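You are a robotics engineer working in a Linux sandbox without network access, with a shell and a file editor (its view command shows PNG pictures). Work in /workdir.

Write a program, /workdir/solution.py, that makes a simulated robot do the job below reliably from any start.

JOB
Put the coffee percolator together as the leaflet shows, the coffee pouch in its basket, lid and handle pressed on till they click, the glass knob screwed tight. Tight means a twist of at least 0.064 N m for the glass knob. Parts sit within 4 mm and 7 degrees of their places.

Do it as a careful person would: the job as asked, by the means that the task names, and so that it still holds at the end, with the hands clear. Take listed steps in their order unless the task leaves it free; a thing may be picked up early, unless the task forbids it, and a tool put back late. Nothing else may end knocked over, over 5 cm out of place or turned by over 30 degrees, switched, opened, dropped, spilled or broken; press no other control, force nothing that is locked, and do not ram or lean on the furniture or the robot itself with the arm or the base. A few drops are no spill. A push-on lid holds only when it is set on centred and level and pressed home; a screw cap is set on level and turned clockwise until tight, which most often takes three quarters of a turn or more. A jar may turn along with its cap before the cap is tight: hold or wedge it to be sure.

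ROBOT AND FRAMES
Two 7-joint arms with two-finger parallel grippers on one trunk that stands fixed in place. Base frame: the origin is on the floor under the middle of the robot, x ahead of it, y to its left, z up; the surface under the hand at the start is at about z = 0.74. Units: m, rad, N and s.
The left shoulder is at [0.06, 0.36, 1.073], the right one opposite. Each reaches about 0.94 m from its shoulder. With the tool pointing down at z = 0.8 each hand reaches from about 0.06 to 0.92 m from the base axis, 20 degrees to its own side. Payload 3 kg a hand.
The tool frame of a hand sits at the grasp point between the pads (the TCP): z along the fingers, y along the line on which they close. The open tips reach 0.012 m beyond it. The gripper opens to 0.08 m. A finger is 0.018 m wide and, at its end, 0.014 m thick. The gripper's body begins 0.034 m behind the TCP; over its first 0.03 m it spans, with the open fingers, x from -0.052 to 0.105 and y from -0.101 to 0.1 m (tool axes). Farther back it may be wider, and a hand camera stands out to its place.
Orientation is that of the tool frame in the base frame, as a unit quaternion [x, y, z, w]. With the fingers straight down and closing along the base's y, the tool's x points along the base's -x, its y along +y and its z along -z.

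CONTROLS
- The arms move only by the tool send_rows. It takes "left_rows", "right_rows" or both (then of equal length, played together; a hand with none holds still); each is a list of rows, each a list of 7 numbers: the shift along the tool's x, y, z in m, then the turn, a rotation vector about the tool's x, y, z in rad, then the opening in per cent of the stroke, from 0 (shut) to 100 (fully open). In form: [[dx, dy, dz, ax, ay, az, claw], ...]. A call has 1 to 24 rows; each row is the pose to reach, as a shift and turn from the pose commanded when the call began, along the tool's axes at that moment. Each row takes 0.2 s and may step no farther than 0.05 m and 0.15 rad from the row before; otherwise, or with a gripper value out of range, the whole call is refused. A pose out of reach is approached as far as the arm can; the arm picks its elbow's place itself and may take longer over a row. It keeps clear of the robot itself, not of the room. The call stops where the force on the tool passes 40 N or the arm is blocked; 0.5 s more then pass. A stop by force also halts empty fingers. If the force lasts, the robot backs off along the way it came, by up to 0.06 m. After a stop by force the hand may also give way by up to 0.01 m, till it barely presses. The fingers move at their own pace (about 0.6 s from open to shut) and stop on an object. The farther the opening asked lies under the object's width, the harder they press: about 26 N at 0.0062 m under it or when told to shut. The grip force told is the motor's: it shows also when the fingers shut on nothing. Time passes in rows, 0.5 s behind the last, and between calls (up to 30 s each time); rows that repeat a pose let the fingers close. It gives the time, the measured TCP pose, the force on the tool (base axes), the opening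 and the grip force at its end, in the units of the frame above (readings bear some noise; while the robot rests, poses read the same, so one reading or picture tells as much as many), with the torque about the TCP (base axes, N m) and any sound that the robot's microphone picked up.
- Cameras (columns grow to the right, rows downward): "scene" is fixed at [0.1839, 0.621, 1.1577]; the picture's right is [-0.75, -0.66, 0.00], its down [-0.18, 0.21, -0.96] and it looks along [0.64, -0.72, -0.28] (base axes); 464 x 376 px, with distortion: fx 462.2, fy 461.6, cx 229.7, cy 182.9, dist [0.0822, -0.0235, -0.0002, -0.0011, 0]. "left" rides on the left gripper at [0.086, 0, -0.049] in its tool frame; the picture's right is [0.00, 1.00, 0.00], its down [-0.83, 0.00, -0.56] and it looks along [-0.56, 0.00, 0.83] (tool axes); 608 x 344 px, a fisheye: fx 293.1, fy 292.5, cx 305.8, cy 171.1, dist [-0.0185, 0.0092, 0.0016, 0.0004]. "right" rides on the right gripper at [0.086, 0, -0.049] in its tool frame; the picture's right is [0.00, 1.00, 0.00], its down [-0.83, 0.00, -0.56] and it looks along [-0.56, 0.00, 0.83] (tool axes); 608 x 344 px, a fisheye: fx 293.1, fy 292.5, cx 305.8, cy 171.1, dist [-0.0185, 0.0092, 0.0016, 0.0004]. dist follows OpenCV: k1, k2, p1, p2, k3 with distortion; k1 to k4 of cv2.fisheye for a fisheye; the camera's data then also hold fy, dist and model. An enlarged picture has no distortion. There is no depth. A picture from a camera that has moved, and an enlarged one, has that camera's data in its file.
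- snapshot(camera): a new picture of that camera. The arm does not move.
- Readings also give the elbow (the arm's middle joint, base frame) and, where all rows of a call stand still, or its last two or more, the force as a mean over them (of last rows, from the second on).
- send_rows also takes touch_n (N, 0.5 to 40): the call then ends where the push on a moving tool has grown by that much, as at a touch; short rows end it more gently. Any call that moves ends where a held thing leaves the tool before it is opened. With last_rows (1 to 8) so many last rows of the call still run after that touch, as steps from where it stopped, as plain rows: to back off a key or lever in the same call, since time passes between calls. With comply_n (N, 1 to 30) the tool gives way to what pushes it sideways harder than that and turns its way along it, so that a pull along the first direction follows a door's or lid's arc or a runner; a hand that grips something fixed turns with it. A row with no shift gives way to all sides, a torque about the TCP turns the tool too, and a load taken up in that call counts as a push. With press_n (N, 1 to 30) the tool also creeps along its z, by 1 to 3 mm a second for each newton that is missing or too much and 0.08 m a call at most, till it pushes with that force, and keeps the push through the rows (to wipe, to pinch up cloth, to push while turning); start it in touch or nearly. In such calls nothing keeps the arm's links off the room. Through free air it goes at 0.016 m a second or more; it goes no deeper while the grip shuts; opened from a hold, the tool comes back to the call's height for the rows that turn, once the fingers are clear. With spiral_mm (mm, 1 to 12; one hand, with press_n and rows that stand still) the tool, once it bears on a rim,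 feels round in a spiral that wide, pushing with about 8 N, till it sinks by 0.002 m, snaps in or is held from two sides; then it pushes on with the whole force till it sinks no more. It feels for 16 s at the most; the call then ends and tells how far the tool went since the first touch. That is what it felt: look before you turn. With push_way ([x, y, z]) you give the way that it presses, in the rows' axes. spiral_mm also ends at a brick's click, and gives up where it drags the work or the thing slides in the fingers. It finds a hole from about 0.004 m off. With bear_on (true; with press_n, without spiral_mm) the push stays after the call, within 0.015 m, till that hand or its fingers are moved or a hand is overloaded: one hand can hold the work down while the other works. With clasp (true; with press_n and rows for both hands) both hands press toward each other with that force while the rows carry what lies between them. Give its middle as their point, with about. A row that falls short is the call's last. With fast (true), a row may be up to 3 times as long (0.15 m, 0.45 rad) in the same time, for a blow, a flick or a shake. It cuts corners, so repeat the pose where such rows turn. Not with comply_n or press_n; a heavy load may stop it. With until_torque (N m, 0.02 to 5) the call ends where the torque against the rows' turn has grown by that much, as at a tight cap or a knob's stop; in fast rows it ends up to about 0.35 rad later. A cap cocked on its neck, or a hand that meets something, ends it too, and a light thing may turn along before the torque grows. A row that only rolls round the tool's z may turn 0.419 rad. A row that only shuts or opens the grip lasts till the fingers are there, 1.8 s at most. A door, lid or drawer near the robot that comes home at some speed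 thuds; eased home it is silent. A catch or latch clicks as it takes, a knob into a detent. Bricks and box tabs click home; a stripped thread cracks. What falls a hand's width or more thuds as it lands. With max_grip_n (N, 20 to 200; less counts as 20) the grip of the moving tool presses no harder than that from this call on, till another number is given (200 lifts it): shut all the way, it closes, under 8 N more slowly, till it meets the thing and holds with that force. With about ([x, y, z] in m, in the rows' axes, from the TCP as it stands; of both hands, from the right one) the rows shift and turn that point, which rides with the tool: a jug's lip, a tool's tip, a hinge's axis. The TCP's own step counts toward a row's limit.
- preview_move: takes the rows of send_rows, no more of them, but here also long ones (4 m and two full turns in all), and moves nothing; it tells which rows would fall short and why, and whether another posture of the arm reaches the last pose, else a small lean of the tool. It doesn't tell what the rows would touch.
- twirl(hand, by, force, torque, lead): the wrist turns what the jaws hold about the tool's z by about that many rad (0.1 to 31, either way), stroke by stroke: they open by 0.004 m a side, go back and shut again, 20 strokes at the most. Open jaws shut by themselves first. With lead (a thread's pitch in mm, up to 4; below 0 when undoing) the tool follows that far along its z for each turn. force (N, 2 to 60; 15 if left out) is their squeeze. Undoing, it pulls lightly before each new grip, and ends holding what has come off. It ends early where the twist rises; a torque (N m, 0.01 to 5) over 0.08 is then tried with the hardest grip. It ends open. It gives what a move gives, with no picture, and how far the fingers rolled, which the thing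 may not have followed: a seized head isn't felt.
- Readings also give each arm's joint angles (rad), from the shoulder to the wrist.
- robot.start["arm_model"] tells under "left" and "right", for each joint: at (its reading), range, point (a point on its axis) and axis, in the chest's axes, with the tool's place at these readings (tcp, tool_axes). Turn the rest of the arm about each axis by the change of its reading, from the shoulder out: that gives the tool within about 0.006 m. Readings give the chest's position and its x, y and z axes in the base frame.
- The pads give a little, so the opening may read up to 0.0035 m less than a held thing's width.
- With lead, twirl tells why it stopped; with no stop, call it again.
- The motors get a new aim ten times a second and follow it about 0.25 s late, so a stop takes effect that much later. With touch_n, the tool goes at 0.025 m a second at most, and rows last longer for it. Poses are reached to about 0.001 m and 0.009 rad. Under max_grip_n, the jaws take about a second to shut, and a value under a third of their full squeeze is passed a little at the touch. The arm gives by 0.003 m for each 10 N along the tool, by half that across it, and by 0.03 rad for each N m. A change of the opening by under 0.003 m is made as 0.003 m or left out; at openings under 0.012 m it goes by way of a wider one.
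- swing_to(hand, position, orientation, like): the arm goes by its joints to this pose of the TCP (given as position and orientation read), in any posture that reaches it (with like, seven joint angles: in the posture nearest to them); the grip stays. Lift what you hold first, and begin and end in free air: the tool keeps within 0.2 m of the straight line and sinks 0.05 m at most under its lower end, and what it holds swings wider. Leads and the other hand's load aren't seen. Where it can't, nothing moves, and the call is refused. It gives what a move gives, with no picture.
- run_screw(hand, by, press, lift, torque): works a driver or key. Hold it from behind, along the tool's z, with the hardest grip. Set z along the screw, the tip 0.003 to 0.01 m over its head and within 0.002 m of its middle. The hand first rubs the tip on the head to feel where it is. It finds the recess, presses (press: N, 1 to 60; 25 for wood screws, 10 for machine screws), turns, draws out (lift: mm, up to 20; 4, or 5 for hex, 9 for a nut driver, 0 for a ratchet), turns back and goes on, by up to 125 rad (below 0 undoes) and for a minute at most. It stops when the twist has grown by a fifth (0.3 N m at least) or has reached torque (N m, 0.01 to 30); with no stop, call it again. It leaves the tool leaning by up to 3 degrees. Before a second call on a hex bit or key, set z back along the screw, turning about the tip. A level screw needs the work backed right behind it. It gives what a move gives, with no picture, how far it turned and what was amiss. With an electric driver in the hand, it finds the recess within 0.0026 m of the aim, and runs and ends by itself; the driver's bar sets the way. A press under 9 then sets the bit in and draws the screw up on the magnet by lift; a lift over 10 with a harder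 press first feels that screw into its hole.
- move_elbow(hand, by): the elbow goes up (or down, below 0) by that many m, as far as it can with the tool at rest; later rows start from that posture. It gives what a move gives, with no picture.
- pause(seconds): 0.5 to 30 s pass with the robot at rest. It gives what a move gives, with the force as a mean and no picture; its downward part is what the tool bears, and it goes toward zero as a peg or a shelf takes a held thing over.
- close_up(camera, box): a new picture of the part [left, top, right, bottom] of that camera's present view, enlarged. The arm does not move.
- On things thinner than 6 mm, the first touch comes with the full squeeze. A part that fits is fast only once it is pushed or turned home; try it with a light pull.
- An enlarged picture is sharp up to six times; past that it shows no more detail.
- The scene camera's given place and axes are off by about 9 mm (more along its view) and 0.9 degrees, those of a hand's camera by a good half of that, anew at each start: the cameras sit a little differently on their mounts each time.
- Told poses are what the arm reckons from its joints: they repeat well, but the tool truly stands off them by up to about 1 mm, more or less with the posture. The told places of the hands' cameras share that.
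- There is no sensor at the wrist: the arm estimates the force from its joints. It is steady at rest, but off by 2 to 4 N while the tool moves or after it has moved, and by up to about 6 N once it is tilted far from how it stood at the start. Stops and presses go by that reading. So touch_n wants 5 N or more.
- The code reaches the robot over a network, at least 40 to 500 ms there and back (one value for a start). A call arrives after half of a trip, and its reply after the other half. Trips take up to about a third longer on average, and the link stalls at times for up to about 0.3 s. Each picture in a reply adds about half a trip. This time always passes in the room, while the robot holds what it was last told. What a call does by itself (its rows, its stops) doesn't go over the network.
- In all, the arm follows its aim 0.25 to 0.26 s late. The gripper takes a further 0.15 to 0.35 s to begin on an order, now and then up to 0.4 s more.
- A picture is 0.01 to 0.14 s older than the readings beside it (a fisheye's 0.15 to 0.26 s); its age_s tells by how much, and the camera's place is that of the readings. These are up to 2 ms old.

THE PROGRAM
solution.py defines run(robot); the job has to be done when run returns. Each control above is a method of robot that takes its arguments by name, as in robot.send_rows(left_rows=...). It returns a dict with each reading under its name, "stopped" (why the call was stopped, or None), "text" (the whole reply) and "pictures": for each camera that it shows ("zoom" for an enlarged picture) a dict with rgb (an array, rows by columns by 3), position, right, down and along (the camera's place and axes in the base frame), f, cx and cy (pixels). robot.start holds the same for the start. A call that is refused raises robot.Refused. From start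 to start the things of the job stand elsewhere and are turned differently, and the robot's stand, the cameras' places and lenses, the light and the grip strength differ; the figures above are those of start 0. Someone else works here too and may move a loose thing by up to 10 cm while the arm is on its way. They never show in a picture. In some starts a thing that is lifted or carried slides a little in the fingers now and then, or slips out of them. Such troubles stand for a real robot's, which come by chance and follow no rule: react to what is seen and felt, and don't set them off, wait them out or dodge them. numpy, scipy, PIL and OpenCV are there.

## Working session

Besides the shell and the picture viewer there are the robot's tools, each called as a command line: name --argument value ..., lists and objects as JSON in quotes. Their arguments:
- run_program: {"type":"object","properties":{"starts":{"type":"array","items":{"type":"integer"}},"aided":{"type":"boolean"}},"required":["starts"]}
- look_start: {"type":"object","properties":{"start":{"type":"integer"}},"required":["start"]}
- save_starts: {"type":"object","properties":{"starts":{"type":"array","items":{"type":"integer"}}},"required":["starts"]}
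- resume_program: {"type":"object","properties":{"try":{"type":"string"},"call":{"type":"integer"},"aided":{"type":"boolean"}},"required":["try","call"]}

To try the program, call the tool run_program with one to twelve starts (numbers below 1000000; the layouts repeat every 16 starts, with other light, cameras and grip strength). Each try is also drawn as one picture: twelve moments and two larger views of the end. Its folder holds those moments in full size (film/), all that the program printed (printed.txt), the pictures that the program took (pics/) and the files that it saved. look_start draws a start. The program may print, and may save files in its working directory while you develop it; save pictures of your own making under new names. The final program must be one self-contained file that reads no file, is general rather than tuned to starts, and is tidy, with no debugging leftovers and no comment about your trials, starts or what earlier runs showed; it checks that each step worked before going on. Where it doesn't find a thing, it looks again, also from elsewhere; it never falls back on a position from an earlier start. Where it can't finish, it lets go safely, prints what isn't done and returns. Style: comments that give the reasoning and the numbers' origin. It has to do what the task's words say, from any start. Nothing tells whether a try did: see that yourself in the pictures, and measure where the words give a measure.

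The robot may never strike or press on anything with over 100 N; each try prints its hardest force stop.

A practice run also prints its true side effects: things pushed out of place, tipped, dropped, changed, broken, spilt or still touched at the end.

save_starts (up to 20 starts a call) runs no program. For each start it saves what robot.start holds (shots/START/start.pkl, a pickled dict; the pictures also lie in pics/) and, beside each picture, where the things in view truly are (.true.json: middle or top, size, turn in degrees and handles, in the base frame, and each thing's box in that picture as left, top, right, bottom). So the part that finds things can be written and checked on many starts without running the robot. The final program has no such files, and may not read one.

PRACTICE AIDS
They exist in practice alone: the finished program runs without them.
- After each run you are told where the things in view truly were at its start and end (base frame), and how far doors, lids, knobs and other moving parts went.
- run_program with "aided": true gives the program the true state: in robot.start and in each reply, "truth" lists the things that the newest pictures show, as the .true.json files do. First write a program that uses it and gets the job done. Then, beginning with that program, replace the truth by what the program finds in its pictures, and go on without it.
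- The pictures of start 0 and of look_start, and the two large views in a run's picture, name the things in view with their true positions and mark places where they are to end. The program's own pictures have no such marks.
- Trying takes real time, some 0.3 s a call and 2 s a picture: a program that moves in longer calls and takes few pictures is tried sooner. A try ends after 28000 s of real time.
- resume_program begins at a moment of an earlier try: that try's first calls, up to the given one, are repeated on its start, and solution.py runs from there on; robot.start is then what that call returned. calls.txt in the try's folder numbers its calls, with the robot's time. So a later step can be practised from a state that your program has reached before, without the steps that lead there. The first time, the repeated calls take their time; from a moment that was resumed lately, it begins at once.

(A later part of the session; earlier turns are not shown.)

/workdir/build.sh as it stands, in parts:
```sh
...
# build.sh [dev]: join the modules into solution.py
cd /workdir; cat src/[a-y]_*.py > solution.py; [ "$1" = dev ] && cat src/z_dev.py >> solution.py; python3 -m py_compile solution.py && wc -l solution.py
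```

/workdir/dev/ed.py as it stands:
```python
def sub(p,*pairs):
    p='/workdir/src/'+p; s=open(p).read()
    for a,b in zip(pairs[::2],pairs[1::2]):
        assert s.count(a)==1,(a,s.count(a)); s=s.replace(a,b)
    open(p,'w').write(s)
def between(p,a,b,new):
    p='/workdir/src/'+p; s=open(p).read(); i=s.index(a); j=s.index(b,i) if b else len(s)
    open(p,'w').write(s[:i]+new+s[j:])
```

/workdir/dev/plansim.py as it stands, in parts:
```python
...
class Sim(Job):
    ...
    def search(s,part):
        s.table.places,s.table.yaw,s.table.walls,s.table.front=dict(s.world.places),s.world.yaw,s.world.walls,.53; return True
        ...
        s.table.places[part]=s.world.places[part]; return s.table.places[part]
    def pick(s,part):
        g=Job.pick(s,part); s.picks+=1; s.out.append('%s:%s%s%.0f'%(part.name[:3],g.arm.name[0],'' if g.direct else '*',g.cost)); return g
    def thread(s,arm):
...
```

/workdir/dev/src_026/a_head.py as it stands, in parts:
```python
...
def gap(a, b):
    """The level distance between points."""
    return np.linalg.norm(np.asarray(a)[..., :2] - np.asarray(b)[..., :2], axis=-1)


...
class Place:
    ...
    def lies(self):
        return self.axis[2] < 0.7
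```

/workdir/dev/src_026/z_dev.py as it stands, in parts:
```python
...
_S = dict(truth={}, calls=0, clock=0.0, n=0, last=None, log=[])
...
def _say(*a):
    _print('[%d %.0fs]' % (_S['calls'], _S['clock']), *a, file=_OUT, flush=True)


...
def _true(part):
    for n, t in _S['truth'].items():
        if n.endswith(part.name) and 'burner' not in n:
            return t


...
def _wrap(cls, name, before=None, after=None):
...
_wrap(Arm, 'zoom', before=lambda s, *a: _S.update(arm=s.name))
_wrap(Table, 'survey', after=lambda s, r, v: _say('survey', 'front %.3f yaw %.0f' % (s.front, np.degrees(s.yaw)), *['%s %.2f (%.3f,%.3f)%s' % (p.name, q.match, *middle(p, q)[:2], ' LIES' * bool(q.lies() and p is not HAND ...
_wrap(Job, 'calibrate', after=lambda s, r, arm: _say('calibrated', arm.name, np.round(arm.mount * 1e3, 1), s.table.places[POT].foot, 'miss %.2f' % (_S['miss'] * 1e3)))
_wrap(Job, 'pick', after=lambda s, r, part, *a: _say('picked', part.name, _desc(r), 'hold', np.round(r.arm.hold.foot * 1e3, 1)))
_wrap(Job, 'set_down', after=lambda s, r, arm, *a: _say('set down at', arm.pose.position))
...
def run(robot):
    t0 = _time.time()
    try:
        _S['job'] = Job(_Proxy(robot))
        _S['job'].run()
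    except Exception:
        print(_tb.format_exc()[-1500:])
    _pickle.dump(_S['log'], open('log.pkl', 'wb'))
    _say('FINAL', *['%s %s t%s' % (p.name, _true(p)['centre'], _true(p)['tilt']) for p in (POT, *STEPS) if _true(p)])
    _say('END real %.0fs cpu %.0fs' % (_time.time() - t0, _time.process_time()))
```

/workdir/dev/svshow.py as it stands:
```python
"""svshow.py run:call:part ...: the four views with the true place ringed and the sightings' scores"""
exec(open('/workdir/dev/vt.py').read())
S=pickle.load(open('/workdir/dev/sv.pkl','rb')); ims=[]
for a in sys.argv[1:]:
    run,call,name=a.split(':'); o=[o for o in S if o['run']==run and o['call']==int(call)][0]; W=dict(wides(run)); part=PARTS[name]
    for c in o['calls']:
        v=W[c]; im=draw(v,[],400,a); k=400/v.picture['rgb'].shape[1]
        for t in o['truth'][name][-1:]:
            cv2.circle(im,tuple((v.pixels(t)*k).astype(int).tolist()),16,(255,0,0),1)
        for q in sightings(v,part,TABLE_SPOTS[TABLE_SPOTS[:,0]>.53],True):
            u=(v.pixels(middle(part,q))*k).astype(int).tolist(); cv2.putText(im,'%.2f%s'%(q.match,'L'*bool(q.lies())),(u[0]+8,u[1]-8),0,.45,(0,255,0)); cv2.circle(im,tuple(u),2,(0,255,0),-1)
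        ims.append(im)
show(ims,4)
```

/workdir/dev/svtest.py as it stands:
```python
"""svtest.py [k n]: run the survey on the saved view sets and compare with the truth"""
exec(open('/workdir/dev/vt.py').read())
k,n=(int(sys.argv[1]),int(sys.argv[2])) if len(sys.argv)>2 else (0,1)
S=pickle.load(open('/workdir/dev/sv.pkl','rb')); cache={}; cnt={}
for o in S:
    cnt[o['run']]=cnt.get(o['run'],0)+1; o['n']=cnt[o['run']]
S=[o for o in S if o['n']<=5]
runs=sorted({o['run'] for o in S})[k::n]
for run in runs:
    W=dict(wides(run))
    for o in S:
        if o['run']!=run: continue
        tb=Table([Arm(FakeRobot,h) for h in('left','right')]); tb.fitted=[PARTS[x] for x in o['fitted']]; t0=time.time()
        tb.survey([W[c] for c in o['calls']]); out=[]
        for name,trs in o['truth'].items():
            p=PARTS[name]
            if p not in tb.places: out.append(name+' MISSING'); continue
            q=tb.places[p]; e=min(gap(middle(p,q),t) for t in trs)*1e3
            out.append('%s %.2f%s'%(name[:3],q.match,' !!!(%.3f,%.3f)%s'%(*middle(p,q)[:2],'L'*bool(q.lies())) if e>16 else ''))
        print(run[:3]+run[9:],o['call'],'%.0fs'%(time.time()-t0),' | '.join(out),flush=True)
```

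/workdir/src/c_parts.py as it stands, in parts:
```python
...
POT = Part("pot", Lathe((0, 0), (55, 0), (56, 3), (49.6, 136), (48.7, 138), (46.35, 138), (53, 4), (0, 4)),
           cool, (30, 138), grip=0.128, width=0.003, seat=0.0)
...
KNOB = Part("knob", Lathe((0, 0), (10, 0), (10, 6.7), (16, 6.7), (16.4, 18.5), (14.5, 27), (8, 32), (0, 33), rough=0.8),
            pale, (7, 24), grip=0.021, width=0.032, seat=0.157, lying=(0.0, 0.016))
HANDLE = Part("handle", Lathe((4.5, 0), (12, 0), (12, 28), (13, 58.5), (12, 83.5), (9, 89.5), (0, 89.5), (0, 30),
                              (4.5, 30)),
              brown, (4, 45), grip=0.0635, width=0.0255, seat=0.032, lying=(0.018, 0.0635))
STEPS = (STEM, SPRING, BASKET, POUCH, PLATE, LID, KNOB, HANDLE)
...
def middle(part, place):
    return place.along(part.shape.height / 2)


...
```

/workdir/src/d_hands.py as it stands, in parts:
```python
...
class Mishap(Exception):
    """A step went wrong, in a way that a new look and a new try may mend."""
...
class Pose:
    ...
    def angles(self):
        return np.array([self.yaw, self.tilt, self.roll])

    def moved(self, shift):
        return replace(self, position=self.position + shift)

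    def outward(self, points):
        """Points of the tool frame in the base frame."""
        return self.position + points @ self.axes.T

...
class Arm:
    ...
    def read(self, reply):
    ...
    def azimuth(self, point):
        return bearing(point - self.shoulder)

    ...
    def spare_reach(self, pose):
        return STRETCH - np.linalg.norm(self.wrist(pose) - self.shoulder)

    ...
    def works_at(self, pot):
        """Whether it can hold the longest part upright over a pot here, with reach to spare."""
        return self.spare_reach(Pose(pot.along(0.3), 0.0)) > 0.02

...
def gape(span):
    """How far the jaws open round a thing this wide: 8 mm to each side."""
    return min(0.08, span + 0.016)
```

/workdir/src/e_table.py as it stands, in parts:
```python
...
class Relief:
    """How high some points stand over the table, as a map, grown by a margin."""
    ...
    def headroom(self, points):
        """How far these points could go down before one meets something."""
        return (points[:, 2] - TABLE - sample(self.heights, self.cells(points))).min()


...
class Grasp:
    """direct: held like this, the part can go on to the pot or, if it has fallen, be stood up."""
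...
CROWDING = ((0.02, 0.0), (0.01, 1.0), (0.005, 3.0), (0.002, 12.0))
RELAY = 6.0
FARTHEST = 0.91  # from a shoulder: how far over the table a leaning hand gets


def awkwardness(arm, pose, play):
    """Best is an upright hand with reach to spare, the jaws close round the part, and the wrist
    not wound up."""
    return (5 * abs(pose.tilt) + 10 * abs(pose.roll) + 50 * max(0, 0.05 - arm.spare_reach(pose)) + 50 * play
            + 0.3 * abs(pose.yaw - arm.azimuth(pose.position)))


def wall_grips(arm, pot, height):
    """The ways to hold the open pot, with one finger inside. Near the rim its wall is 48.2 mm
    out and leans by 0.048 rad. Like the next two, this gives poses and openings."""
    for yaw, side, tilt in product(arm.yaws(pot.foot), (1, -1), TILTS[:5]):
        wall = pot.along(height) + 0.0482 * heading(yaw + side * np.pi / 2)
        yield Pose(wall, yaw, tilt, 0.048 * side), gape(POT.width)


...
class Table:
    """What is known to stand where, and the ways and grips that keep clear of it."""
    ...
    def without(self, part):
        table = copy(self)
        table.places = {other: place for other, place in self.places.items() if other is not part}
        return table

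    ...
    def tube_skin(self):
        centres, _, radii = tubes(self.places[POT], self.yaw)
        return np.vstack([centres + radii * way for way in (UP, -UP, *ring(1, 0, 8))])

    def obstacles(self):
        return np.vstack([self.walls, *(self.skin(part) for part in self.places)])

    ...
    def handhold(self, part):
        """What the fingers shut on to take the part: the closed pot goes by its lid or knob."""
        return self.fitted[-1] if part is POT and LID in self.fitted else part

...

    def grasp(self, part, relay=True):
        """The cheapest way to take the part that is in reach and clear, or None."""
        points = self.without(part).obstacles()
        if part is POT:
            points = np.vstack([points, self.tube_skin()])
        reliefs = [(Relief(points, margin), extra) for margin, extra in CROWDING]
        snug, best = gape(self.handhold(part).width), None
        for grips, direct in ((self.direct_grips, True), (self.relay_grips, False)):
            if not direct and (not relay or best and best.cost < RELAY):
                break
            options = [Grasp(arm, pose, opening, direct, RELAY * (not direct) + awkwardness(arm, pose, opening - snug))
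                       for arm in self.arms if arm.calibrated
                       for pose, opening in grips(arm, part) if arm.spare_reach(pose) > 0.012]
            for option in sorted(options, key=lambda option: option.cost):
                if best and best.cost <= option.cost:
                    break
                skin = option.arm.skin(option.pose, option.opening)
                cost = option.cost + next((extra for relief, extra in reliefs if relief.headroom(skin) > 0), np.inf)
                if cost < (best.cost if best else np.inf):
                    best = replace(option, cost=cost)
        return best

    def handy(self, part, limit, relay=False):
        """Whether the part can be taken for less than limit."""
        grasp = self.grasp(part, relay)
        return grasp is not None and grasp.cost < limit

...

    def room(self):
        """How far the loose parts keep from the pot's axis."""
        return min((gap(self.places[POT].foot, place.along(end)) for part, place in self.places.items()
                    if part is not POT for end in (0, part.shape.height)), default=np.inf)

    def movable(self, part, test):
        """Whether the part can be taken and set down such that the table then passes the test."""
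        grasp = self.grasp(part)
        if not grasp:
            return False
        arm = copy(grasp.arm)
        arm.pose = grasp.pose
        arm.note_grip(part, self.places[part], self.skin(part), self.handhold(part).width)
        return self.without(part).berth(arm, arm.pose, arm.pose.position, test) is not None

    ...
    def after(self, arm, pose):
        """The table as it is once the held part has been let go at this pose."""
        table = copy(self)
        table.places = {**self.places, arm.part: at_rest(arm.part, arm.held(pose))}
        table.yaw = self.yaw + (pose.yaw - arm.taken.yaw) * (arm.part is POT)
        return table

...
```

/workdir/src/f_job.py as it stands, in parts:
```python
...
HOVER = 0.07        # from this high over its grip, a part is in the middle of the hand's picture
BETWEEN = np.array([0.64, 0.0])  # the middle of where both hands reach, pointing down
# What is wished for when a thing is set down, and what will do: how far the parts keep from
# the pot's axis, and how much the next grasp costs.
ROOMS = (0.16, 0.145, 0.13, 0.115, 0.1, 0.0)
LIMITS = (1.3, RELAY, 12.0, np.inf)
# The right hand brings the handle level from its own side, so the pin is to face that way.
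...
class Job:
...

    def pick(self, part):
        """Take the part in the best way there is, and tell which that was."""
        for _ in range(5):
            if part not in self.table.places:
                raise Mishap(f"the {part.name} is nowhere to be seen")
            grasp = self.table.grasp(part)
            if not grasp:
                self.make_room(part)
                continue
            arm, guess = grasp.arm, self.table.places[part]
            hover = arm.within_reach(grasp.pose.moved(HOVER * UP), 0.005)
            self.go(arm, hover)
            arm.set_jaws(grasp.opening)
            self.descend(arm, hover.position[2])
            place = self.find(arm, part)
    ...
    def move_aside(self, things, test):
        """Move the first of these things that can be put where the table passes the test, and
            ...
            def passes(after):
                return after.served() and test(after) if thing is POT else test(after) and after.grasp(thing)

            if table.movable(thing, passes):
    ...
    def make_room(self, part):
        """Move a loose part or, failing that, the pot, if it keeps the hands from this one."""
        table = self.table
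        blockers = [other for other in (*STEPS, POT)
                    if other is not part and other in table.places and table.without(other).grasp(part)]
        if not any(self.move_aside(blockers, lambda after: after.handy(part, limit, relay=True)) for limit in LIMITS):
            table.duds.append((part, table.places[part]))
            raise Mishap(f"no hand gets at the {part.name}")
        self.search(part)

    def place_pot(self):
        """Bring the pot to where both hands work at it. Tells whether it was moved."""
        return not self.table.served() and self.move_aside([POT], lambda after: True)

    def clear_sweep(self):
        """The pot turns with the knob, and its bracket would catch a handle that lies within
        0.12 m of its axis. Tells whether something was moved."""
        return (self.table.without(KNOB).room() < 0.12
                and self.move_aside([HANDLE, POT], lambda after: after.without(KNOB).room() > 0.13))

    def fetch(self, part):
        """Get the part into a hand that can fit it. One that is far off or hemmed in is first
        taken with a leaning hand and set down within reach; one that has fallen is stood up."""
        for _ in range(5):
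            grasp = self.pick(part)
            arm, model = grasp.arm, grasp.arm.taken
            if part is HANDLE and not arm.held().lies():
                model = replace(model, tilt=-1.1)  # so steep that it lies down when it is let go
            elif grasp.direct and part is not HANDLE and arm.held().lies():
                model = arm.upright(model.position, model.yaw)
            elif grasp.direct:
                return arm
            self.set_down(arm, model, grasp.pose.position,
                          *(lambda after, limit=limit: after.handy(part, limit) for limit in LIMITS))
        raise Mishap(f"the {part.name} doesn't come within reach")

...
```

```bash
cd /workdir && sort -k4,4nr /tmp/p1.txt | head -8 | cut -c1-600; sort -k4,4nr /tmp/p0.txt | head -4 | cut -c1-500
```

```text
14 OK 14 78s pot:r1 ->pot(0.65,0.01) ste:l0 spr:l*7 ->spr(0.82,0.28) spr:l1 SLIP spr(0.75,0.17) spr:l1 bas:l0 pou:l1 pla:r0 lid:r1 kno:r0 SLIP kno(0.71,-0.42)L-80 kno:r*10 ->kno(0.70,-0.42) kno:r3 ->kno(0.70,-0.42) kno:r0 han:r0
3 OK 17 76s pot:l1 ->pot(0.70,-0.03) ste:l0 SLIP ste(0.63,-0.03)L60 ste:l*16 ->ste(0.63,-0.27) ste:r4 ->ste(0.65,-0.27) ste:r0 spr:l*9 ->spr(0.60,0.04) spr:l1 bas:l0 pou:l0 pla:r1 lid:r0 kno:r*9 ->kno(0.82,-0.34) kno:r1 SLIP kno(0.79,-0.23)L-40 kno:r*6 ->kno(0.79,-0.24) kno:r4 ->kno(0.79,-0.24) kno:r0 han:r0
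2 OK 14 45s ste:l0 pot:r1 ->pot(0.65,-0.11) spr:l*12 ->spr(0.77,0.04) spr:l1 bas:l0 SLIP bas(0.67,0.23) bas:l0 pou:l0 pla:r0 lid:r0 kno:r0 SLIP kno(0.69,-0.17)L70 kno:r*15 ->kno(0.72,-0.26) kno:r5 ->kno(0.72,-0.26) kno:r0 han:r0
23 OK 18 38s pot:r1 ->pot(0.70,-0.03) ste:l*8 ->ste(0.81,0.15) ste:l1 SLIP ste(0.83,0.07)L-120 ste:l*13 ->ste(0.82,0.21) ste:l5 ->ste(0.81,0.15) ste:l1 pot:l0 ->pot(0.66,-0.01) spr:l4 bas:l0 pou:l*9 ->pou(0.58,0.10) pou:l1 pla:r0 lid:r0 SLIP lid(0.71,-0.40) lid:r0 han:r*8 ->han(0.61,-0.18) kno:r0 han:r*6 ->han(0.60,-0.18) han:r0
7 OK 17 34s pot:r1 ->pot(0.70,-0.03) ste:l*8 ->ste(0.81,0.15) ste:l1 pot:l0 ->pot(0.66,-0.01) spr:l4 bas:l0 pou:l*9 ->pou(0.58,0.10) pou:l1 pla:r0 lid:r0 SLIP lid(0.72,-0.45) lid:r0 han:r*8 ->han(0.61,-0.18) kno:r0 han:r*6 ->han(0.60,-0.18) han:r0 SLIP han(0.57,-0.19) han:l*6 ->han(0.60,-0.19) han:r0
32 OK 16 33s ste:l0 spr:l0 SLIP spr(0.70,0.09)L-80 spr:l*9 ->spr(0.66,0.15) spr:r5 ->spr(0.66,0.15) spr:l0 bas:l*9 ->bas(0.79,0.12) bas:l1 pou:l*8 ->pou(0.82,0.26) pou:l1 pla:r0 lid:r0 kno:r0 han:r*13 ->han(0.81,-0.15) han:r1 SLIP han(0.71,-0.14)L-20 han:r*7 ->han(0.73,-0.15) han:r1
25 OK 13 19s pot:l1 ->pot(0.61,0.16) ste:r1 spr:l1 SLIP spr(0.78,0.23)L0 spr:l*9 ->spr(0.79,0.21) spr:l5 ->spr(0.58,0.28) spr:l1 bas:l0 pou:r0 pla:l0 SLIP pla(0.61,-0.04) pla:l0 lid:r0 kno:r0 han:r1
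30 OK 14 13s pot:r1 ->pot(0.65,0.01) ste:l0 SLIP ste(0.61,-0.12)L80 ste:r*6 ->ste(0.60,-0.16) ste:l5 ->ste(0.60,-0.15) ste:l0 spr:l*7 ->spr(0.82,0.28) spr:l1 SLIP spr(0.73,0.16) spr:l3 bas:l0 pou:l1 pla:r0 lid:r1 kno:r0 han:r0
7 OK 12 35s pot:r1 ->pot(0.70,-0.03) ste:l*8 ->ste(0.81,0.15) ste:l1 pot:l0 ->pot(0.66,-0.01) spr:l4 bas:l0 pou:l*9 ->pou(0.58,0.10) pou:l1 MOVED pla(0.78,-0.20) pla:r0 lid:r0 MOVED han(0.68,-0.17) kno:r0 han:r3
39 OK 12 33s pot:r1 ->pot(0.70,-0.03) ste:l*8 ->ste(0.81,0.15) ste:l1 pot:l0 ->pot(0.66,-0.01) spr:l4 bas:l0 MOVED pou(0.57,0.13) pou:l0 pla:r0 lid:r0 MOVED han(0.69,-0.20) kno:r0 han:r*7 ->han(0.67,-0.18) han:r1
55 OK 12 33s pot:r1 ->pot(0.70,-0.03) ste:l*8 ->ste(0.81,0.15) ste:l1 pot:l0 ->pot(0.66,-0.01) spr:l4 bas:l0 pou:l*9 ->pou(0.58,0.10) pou:l1 pla:r0 lid:r0 MOVED han(0.67,-0.21) MOVED kno(0.71,-0.29) kno:r0 han:r1
21 OK 11 11s pot:r1 ->pot(0.63,0.06) ste:l0 MOVED spr(0.85,0.07) pot:r1 ->pot(0.61,-0.02) spr:l*11 ->spr(0.81,0.22) spr:l1 bas:l0 pou:l0 pla:r0 lid:r0 MOVED kno(0.69,-0.57) kno:r0 han:r0
```

```bash
cd /workdir && cat > /tmp/e4.py <<'EOF'
exec(open('/workdir/dev/ed.py').read())
between('e_table.py','def awkwardness(','def wall_grips','''def awkwardness(arm, pose, tilt, play):
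    """Best is a hand at this tilt with reach to spare, little play between jaws and part, and
    the wrist not wound up."""
    return (5 * abs(pose.tilt - tilt) + 10 * abs(pose.roll) + 50 * max(0, 0.05 - arm.spare_reach(pose)) + 50 * play
            + 0.3 * abs(pose.yaw - arm.azimuth(pose.position)))


''')
between('e_table.py','    def grasp(self, part, relay=True):','    def room(self):','''    def offers(self, part, direct):
        """The grasps that are in reach, cheapest first, before crowding is counted."""
        snug = gape(self.handhold(part).width)
        tilt = 0.5 * (direct and part is not HANDLE and self.places[part].lies())
        grips = self.direct_grips if direct else self.relay_grips
        grasps = [Grasp(arm, pose, opening, direct, RELAY * (not direct) + awkwardness(arm, pose, tilt, opening - snug))
                  for arm in self.arms if arm.calibrated
                  for pose, opening in grips(arm, part) if arm.spare_reach(pose) > 0.012]
        return sorted(grasps, key=lambda grasp: grasp.cost)

    def grasp(self, part, limit=np.inf, relay=True):
        """The cheapest way to take the part that is clear and costs less than limit, or None."""
        best, reliefs = None, []
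        for direct in (True, False):
            for offer in self.offers(part, direct) if direct or relay and limit > RELAY else ():
                if offer.cost >= limit:
                    break
                if not reliefs:
                    points = self.without(part).obstacles()
                    points = np.vstack([points, self.tube_skin()]) if part is POT else points
                    reliefs = [(Relief(points, margin), extra) for margin, extra in CROWDING]
                skin = offer.arm.skin(offer.pose, offer.opening)
                cost = offer.cost + next((extra for relief, extra in reliefs if relief.headroom(skin) > 0), np.inf)
                if cost < limit:
                    best, limit = replace(offer, cost=cost), cost
        return best

    def served(self, which=all):
        """Whether all hands, or any, work at the pot."""
        return which(arm.works_at(self.places[POT]) for arm in self.arms)

''')
sub('f_job.py',
'''                return after.served() and test(after) if thing is POT else test(after) and after.grasp(thing)
''','''                return test(after) and after.grasp(thing)
''',
'''        if not any(self.move_aside(blockers, lambda after: after.handy(part, limit, relay=True)) for limit in LIMITS):
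            table.duds.append((part, table.places[part]))
            raise Mishap(f"no hand gets at the {part.name}")
        self.search(part)
''','''        for hands, limit in ((all, 2 * RELAY), (all, np.inf), (any, np.inf)):
            if self.move_aside(blockers, lambda after: after.served(hands) and after.grasp(part, limit)):
                self.search(part)
                return
        table.duds.append((part, table.places[part]))
        raise Mishap(f"no hand gets at the {part.name}")
''',
'''self.move_aside([POT], lambda after: True)''','''self.move_aside([POT], Table.served)''',
'''lambda after: after.without(KNOB).room() > 0.13))''','''lambda after: after.served() and after.without(KNOB).room() > 0.13))''',
'''after.handy(part, limit) for limit in LIMITS))''','''after.grasp(part, limit, relay=False) for limit in LIMITS))''',
'''LIMITS = (1.3, RELAY, 12.0, np.inf)''','''LIMITS = (1.3, RELAY, np.inf)''')
EOF
python3 /tmp/e4.py && ./build.sh && (timeout 560 python3 dev/plansim.py 0 100 random > /tmp/p0.txt & timeout 560 python3 dev/plansim.py 0 100 slip > /tmp/p1.txt; wait); cat > /tmp/ps.sh <<'EOF'
for f in /tmp/p0.txt /tmp/p1.txt; do echo "== $(wc -l < $f) runs, $(grep -c ' OK ' $f) ok; mean picks $(awk '/ OK /{s+=$3;n++}END{print s/n}' $f)"; grep -E "FAIL|Trouble|SWEPT" $f | cut -c1-620; sort -k4,4nr $f | head -2 | cut -c1-500; done
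EOF
bash /tmp/ps.sh
```

```text
1656 solution.py
== 100 runs, 92 ok; mean picks 14.3043
4 FAIL Not fitted: stem, spring, basket, pouch, plate, lid, knob, handle. 0 5s MOVED pot(0.85,-0.37) Trouble: calib.
5 FAIL Not fitted: stem, spring, basket, pouch, plate, lid, knob, handle. 0 7s Trouble: calib.
11 FAIL Not fitted: stem, spring, basket, pouch, plate, lid, knob, handle. 0 3s MOVED pot(0.65,-0.36) Trouble: calib.
23 FAIL Not fitted: stem, spring, basket, pouch, plate, lid, knob, handle. 0 5s Trouble: calib.
40 FAIL Not fitted: stem, spring, basket, pouch, plate, lid, knob, handle. 0 8s Trouble: calib.
72 FAIL Not fitted: stem, spring, basket, pouch, plate, lid, knob, handle. 0 5s MOVED pot(0.75,-0.24) Trouble: calib.
86 FAIL Not fitted: stem, spring, basket, pouch, plate, lid, knob, handle. 0 5s Trouble: calib.
94 FAIL Not fitted: stem, spring, basket, pouch, plate, lid, knob, handle. 0 7s Trouble: calib.
33 OK 14 24s pot:r0 ->pot(0.70,0.00) ste:l0 SLIP ste(0.67,0.10) ste:l0 han:r4 ->han(0.82,-0.14) MOVED spr(0.66,-0.09) pla:l*9 ->pla(0.60,-0.14) spr:r*11 ->spr(0.70,-0.14) spr:r0 bas:l1 pou:l1 pla:l1 SLIP pla(0.59,-0.14) pla:r0 MOVED lid(0.62,-0.41) lid:r0 kno:r1 han:r3
36 OK 15 18s pot:r0 ->pot(0.61,-0.09) ste:l0 pot:l1 ->pot(0.75,0.07) spr:r*13 ->spr(0.67,-0.09) spr:l1 pot:l0 ->pot(0.65,-0.06) bas:l0 SLIP bas(0.65,0.06) bas:l1 pou:l0 SLIP pou(0.69,0.10) pou:l0 pla:r*8 ->pla(0.82,-0.38) pla:r1 MOVED lid(0.70,-0.51) lid:r0 kno:r0 han:r0
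== 100 runs, 100 ok; mean picks 13.25
36 OK 17 93s pot:r0 ->pot(0.61,0.08) ste:l*9 ->ste(0.77,0.03) ste:l1 spr:l0 SLIP spr(0.60,-0.01)L-40 pot:r1 ->pot(0.61,-0.12) spr:r*11 ->spr(0.58,0.09) spr:r1 ->spr(0.58,0.09) spr:l0 bas:l0 pou:l*9 ->pou(0.67,0.00) pou:l0 SLIP pou(0.65,-0.01) pou:l*8 ->pou(0.65,0.02) pou:l0 pla:r1 lid:r0 kno:r0 han:r0
11 OK 15 8s pot:r0 ->pot(0.61,-0.06) ste:l*10 ->ste(0.77,0.03) ste:l1 spr:r4 SLIP spr(0.71,-0.05)L-170 pot:l1 ->pot(0.61,0.18) spr:r3 ->spr(0.70,-0.06) spr:l1 pot:l1 ->pot(0.63,-0.04) bas:l0 pou:l0 pla:r0 lid:r0 kno:r*8 ->kno(0.82,-0.42) kno:r1 han:r0
```

```bash
cd /workdir && cat > /tmp/e5.py <<'EOF'
exec(open('/workdir/dev/ed.py').read())
between('f_job.py','    def place_pot(self):','    def clear_sweep','''    def place_pot(self):
        """Bring the pot to where both hands work at it, if need be after clearing the parts from
        there. Tells whether it was moved."""
        while not self.table.served():
            if self.move_aside([POT], Table.served):
                return True
            crowd = self.table.crowd()
            if not self.move_aside(crowd, lambda after: len(after.crowd()) < len(crowd)):
                break
        return False

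''')
sub('f_job.py','''BETWEEN = np.array([0.64, 0.0])  # the middle of where both hands reach, pointing down
''','')
sub('e_table.py','''FARTHEST = 0.91 ''','''BETWEEN = np.array([0.64, 0.0])  # the middle of where both hands reach, pointing down
FARTHEST = 0.91 ''',
'''    def movable(self''','''    def crowd(self):
        """The loose parts that lie between the hands, from the middle outward."""
        apart = {part: gap(middle(part, place), BETWEEN) for part, place in self.places.items() if part is not POT}
        return sorted((part for part in apart if apart[part] < 0.2), key=apart.get)

    def movable(self''')
sub('z_dev.py',
'''_wrap(Table, 'survey', after=lambda s, r, v: _say('survey', 'front %.3f yaw %.0f' % (s.front, np.degrees(s.yaw)), *['%s %.2f (%.3f,%.3f)%s' % (p.name, q.match, *middle(p, q)[:2], ' LIES' * bool(q.lies() and p is not HANDLE)) for p, q in s.places.items()]))''',
'''def _surveyed(s, r, views):
    bad = ['WRONG %s true %s' % (p.name, _true(p)['centre']) for p in (POT, *STEPS) if p not in s.fitted and _true(p)
           and (p not in s.places or gap(middle(p, s.places[p]), _true(p)['centre']) > 0.02)]
    _say('survey', len(views), *bad, 'front %.3f yaw %.0f' % (s.front, np.degrees(s.yaw)), *['%s %.2f (%.3f,%.3f)%s' % (p.name[:3], q.match, *middle(p, q)[:2], ' LIES' * bool(q.lies() and p is not HANDLE)) for p, q in s.places.items()])
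    _S['surveys'].append(dict(call=_S['calls'], fitted=[p.name for p in s.fitted], truth=dict(_S['truth']), views=[v.note for v in views]))


_wrap(Table, 'survey', after=_surveyed)
_wrap(Arm, 'zoom', after=lambda s, v, *a: setattr(v, 'note', (_S['calls'], s.pose.position, s.pose.angles(), s.width, s.mount)))''',
'''log=[])''','''log=[], surveys=[])''',
'''    _pickle.dump(_S['log'], open('log.pkl', 'wb'))
''','''    _pickle.dump(_S['log'], open('log.pkl', 'wb')); _pickle.dump(_S['surveys'], open('surveys.pkl', 'wb'))
''')
EOF
python3 /tmp/e5.py && ./build.sh dev && (timeout 560 python3 dev/plansim.py 0 120 random > /tmp/p0.txt & timeout 560 python3 dev/plansim.py 120 240 random > /tmp/p1.txt; wait); bash /tmp/ps.sh
```

```text
1809 solution.py
== 120 runs, 120 ok; mean picks 14.4083
111 OK 15 39s pot:r1 ->pot(0.63,-0.15) ste:l0 SLIP ste(0.60,-0.03) ste:l0 MOVED spr(0.70,-0.08) pot:r1 ->pot(0.61,0.03) spr:l3 bas:l*10 ->bas(0.77,-0.04) bas:r1 SLIP bas(0.71,-0.01) bas:r*11 ->bas(0.73,-0.03) bas:r1 pou:l1 pla:r*9 ->pla(0.82,-0.33) pla:r1 lid:r0 MOVED pot(0.61,-0.06) MOVED kno(0.64,-0.49) kno:r0 han:r1
33 OK 14 24s pot:r0 ->pot(0.70,0.00) ste:l0 SLIP ste(0.67,0.10) ste:l0 han:r4 ->han(0.82,-0.14) MOVED spr(0.66,-0.09) pla:l*9 ->pla(0.60,-0.14) spr:r*11 ->spr(0.70,-0.14) spr:r0 bas:l1 pou:l1 pla:l1 SLIP pla(0.59,-0.14) pla:r0 MOVED lid(0.62,-0.41) lid:r0 kno:r1 han:r3
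== 120 runs, 119 ok; mean picks 14.5546
188 FAIL Not fitted: stem, spring, basket, pouch, plate, lid, knob, handle. 58 72s pla:r0 ->pla(0.60,-0.21) pot:r0 ->pot(0.63,-0.04) ste:l0 SLIP ste(0.73,0.06)L160 ste:l*8 ->ste(0.67,0.15) ste:l*7 ->ste(0.67,0.15) ste:l*7 ->ste(0.67,0.15) ste:l*7 ->ste(0.67,0.15) ste:l*7 ->ste(0.67,0.15) ste:l*7 ->ste(0.67,0.15) ste:l*7 ->ste(0.67,0.15) ste:l*7 ->ste(0.67,0.15) ste:l*7 ->ste(0.67,0.15) ste:l*7 ->ste(0.67,0.15) ste:l*7 ->ste(0.67,0.15) ste:l*7 ->ste(0.67,0.15) ste:l*7 ->ste(0.67,0.15) ste:l*7 ->ste(0.67,0.15) ste:l*7 ->ste(0.67,0.15) ste:l*7 ->ste(0.67,0.15) ste:l*7 ->ste(0.67,0.15) ste:l*7 ->ste(0.67,0.15) ste:l*
139 OK 16 12s MOVED pou(0.69,0.05) pou:r1 ->pou(0.58,0.21) pot:r1 ->pot(0.67,0.01) MOVED ste(0.65,0.17) ste:l0 spr:l1 SLIP spr(0.67,0.18) spr:l0 pot:r1 ->pot(0.65,0.10) bas:l*21 ->bas(0.77,-0.04) bas:r1 SLIP bas(0.75,-0.00) bas:r3 pou:l3 pla:r*9 ->pla(0.82,-0.39) pla:r1 lid:r0 kno:r*8 ->kno(0.81,-0.20) kno:r1 han:r4
120 OK 16 11s pot:r1 ->pot(0.63,-0.14) ste:l1 MOVED pot(0.60,-0.23) pot:r1 ->pot(0.63,-0.14) spr:l1 MOVED bas(0.70,0.17) bas:l0 pou:l0 SLIP pou(0.59,0.01) pou:l0 pla:r*8 ->pla(0.82,-0.39) pla:r1 MOVED lid(0.68,-0.45) lid:r0 kno:r0 pot:l0 ->pot(0.65,0.00) han:r*13 ->han(0.79,-0.14) han:r1 SLIP han(0.73,-0.08)L80 han:r*8 ->han(0.75,-0.14) han:r1
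```

```bash
cd /workdir && sed -i 's/tb=Table(\[Arm(FakeRobot,h) for h in(.left.,.right.)\]); tb.fitted/tb=Table([Arm(FakeRobot,h) for h in("left","right")]); tb.fitted/' dev/svtest.py && sed -i 's/sightings(v,part,/sightings(v,np.zeros(v.light.shape[:2],np.float32),part,/' dev/svshow.py && (python3 dev/svtest.py 0 2 > /tmp/sv0.txt & python3 dev/svtest.py 1 2 > /tmp/sv1.txt; wait); sort /tmp/sv0.txt /tmp/sv1.txt | grep -E "MISS|!!!|0\.[3-6][0-9]" | cut -c1-170
```

```text
0213 92 8s pot 1.05 | ste 1.14 | spr 0.87 | bas 0.92 | pou 0.85 | pla 1.32 | lid 1.44 | kno 0.54 !!!(0.853,-0.621)L | han 1.08
0214 17 5s pot 0.86 | ste 1.10 | spr 0.78 | bas 1.08 | pou 0.96 | pla 1.18 | lid 1.34 | kno 0.95 | han 0.49
0214 233 4s pot 0.99 | pla 1.24 | lid 1.41 | kno 0.95 | han 0.57
0214 410 3s pot 0.72 !!!(0.621,0.098) | han 1.17
0214 436 2s pot 0.71 !!!(0.621,0.098) | han 1.10
0214 88 5s pot 1.12 | ste 1.15 | spr 0.84 | bas 1.23 | pou 0.87 | pla 1.18 | lid 1.35 | kno 0.95 | han 0.60
0215 17 5s pot 0.66 | ste 1.05 | spr 0.78 | bas 0.85 | pou 0.83 | pla 1.32 | lid 1.36 | kno 1.15 | han 1.03
02610 17 5s pot 0.84 | ste 1.02 | spr 0.94 | bas 0.78 | pou 0.67 | pla 1.31 | lid 1.36 | kno 1.10 | han 1.07
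02611 147 5s pot 1.09 | spr 0.63 | bas 0.98 | pou 0.78 | pla 1.38 | lid 1.38 | kno 1.13 | han 0.93
02611 17 6s pot 0.75 | ste 1.10 | spr 0.78 | bas 0.98 | pou 0.95 | pla 1.23 | lid 0.74 | kno 0.64 | han 0.96 !!!(0.687,-0.433)L
02611 89 5s pot 1.15 | ste 1.06 | spr 0.64 | bas 0.99 | pou 0.82 | pla 1.39 | lid 1.38 | kno 1.13 | han 0.92
02612 78 5s pot 1.01 | ste 1.19 | spr 0.79 | bas 1.13 | pou 0.67 | pla 1.25 | lid 1.44 | kno 1.42 | han 1.39
02613 266 3s pot 0.66 !!!(0.644,0.003) | kno 0.92 | han 0.81
02615 170 5s pot 1.04 | spr 0.61 | bas 1.19 | pou 0.83 | pla 1.40 | lid 1.38 | kno 1.45 | han 0.97
0263 93 9s pot 1.05 | ste 1.14 | spr 0.90 | bas 0.83 | pou 0.73 | pla 1.33 | lid 1.46 | kno 0.63 !!!(0.851,-0.623)L | han 1.02
0264 17 6s pot 0.85 | ste 1.11 | spr 0.84 | bas 1.11 | pou 0.95 | pla 1.17 | lid 1.32 | kno 0.95 | han 0.49
0264 88 6s pot 1.14 | ste 1.10 | spr 0.86 | bas 1.20 | pou 0.78 | pla 1.16 | lid 1.41 | kno 0.95 | han 0.60
0266 17 6s pot 0.64 | ste 0.94 | spr 0.68 | bas 0.90 | pou 1.00 | pla 1.34 | lid 1.46 | kno 1.42 | han 0.95
0266 427 3s pot 0.64 | han 1.10
0267 17 6s pot 0.73 | ste 0.69 | spr 0.84 | bas 0.82 | pou 0.92 | pla 1.30 | lid 1.38 | kno 1.40 | han 0.89
0267 428 3s pot 0.75 !!!(0.672,-0.013) | han 1.28
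0267 445 3s pot 0.76 !!!(0.672,-0.013) | han 0.99
0267 462 3s pot 0.78 !!!(0.672,-0.013) | han 1.24
0267 89 12s pot 1.04 | ste 0.55 | spr 0.70 | bas 1.19 | pou 0.73 | pla 1.32 | lid 1.38 | kno 1.35 | han 0.96
0268 143 5s pot 0.97 | spr 0.68 !!!(0.725,0.143)L | bas 1.24 | pou 1.06 | pla 1.23 | lid 1.39 | kno 1.10 | han 1.12
0268 193 5s pot 0.91 | spr 0.35 !!!(0.955,0.444)L | bas 1.27 | pou 1.01 | pla 1.24 | lid 1.40 | kno 1.11 | han 1.15
0268 234 4s pot 0.95 | spr 0.34 !!!(0.701,-0.033)L | bas 0.88 !!!(0.630,0.181) | pou 1.04 | pla 1.26 | lid 1.40 | kno 1.07 | han 1.12
```

```bash
cd /workdir && cat > /tmp/e6.py <<'EOF'
exec(open('/workdir/dev/ed.py').read())
sub('f_job.py',
'''    def pick(self, part):
        """Take the part in the best way there is, and tell which that was."""''','''    def pick(self, part, relay=True):
        """Take the part in the best way there is, and tell which that was. Without relay, any
        direct grasp is preferred."""''',
'''            grasp = self.table.grasp(part)
            if not grasp:''','''            grasp = self.table.grasp(part, relay=relay) or self.table.grasp(part)
            if not grasp:''',
'''        for _ in range(5):
            grasp = self.pick(part)
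''','''        for moves in range(5):
            grasp = self.pick(part, relay=moves < 2)
''')
sub('z_dev.py',"after=lambda s, r, part, *a: _say('picked'","after=lambda s, r, part, *a, **k: _say('picked'")
EOF
python3 /tmp/e6.py && sed -i 's/def pick(s,part):/def pick(s,part,**k):/; s/g=Job.pick(s,part)/g=Job.pick(s,part,**k)/' dev/plansim.py && ./build.sh dev && python3 dev/plansim.py 188 189 random | cut -c1-400
```

```text
1810 solution.py
188 OK 15 5s pla:r0 ->pla(0.60,-0.21) pot:r0 ->pot(0.63,-0.04) ste:l0 SLIP ste(0.73,0.06)L160 ste:l*8 ->ste(0.67,0.15) ste:l*7 ->ste(0.67,0.15) ste:l12 ->ste(0.67,0.15) ste:l0 MOVED spr(0.68,0.16) spr:l1 bas:l0 MOVED pou(0.74,0.20) pou:l0 pla:r1 lid:r0 kno:r1 SLIP kno(0.81,-0.22) kno:r1 han:r0
```

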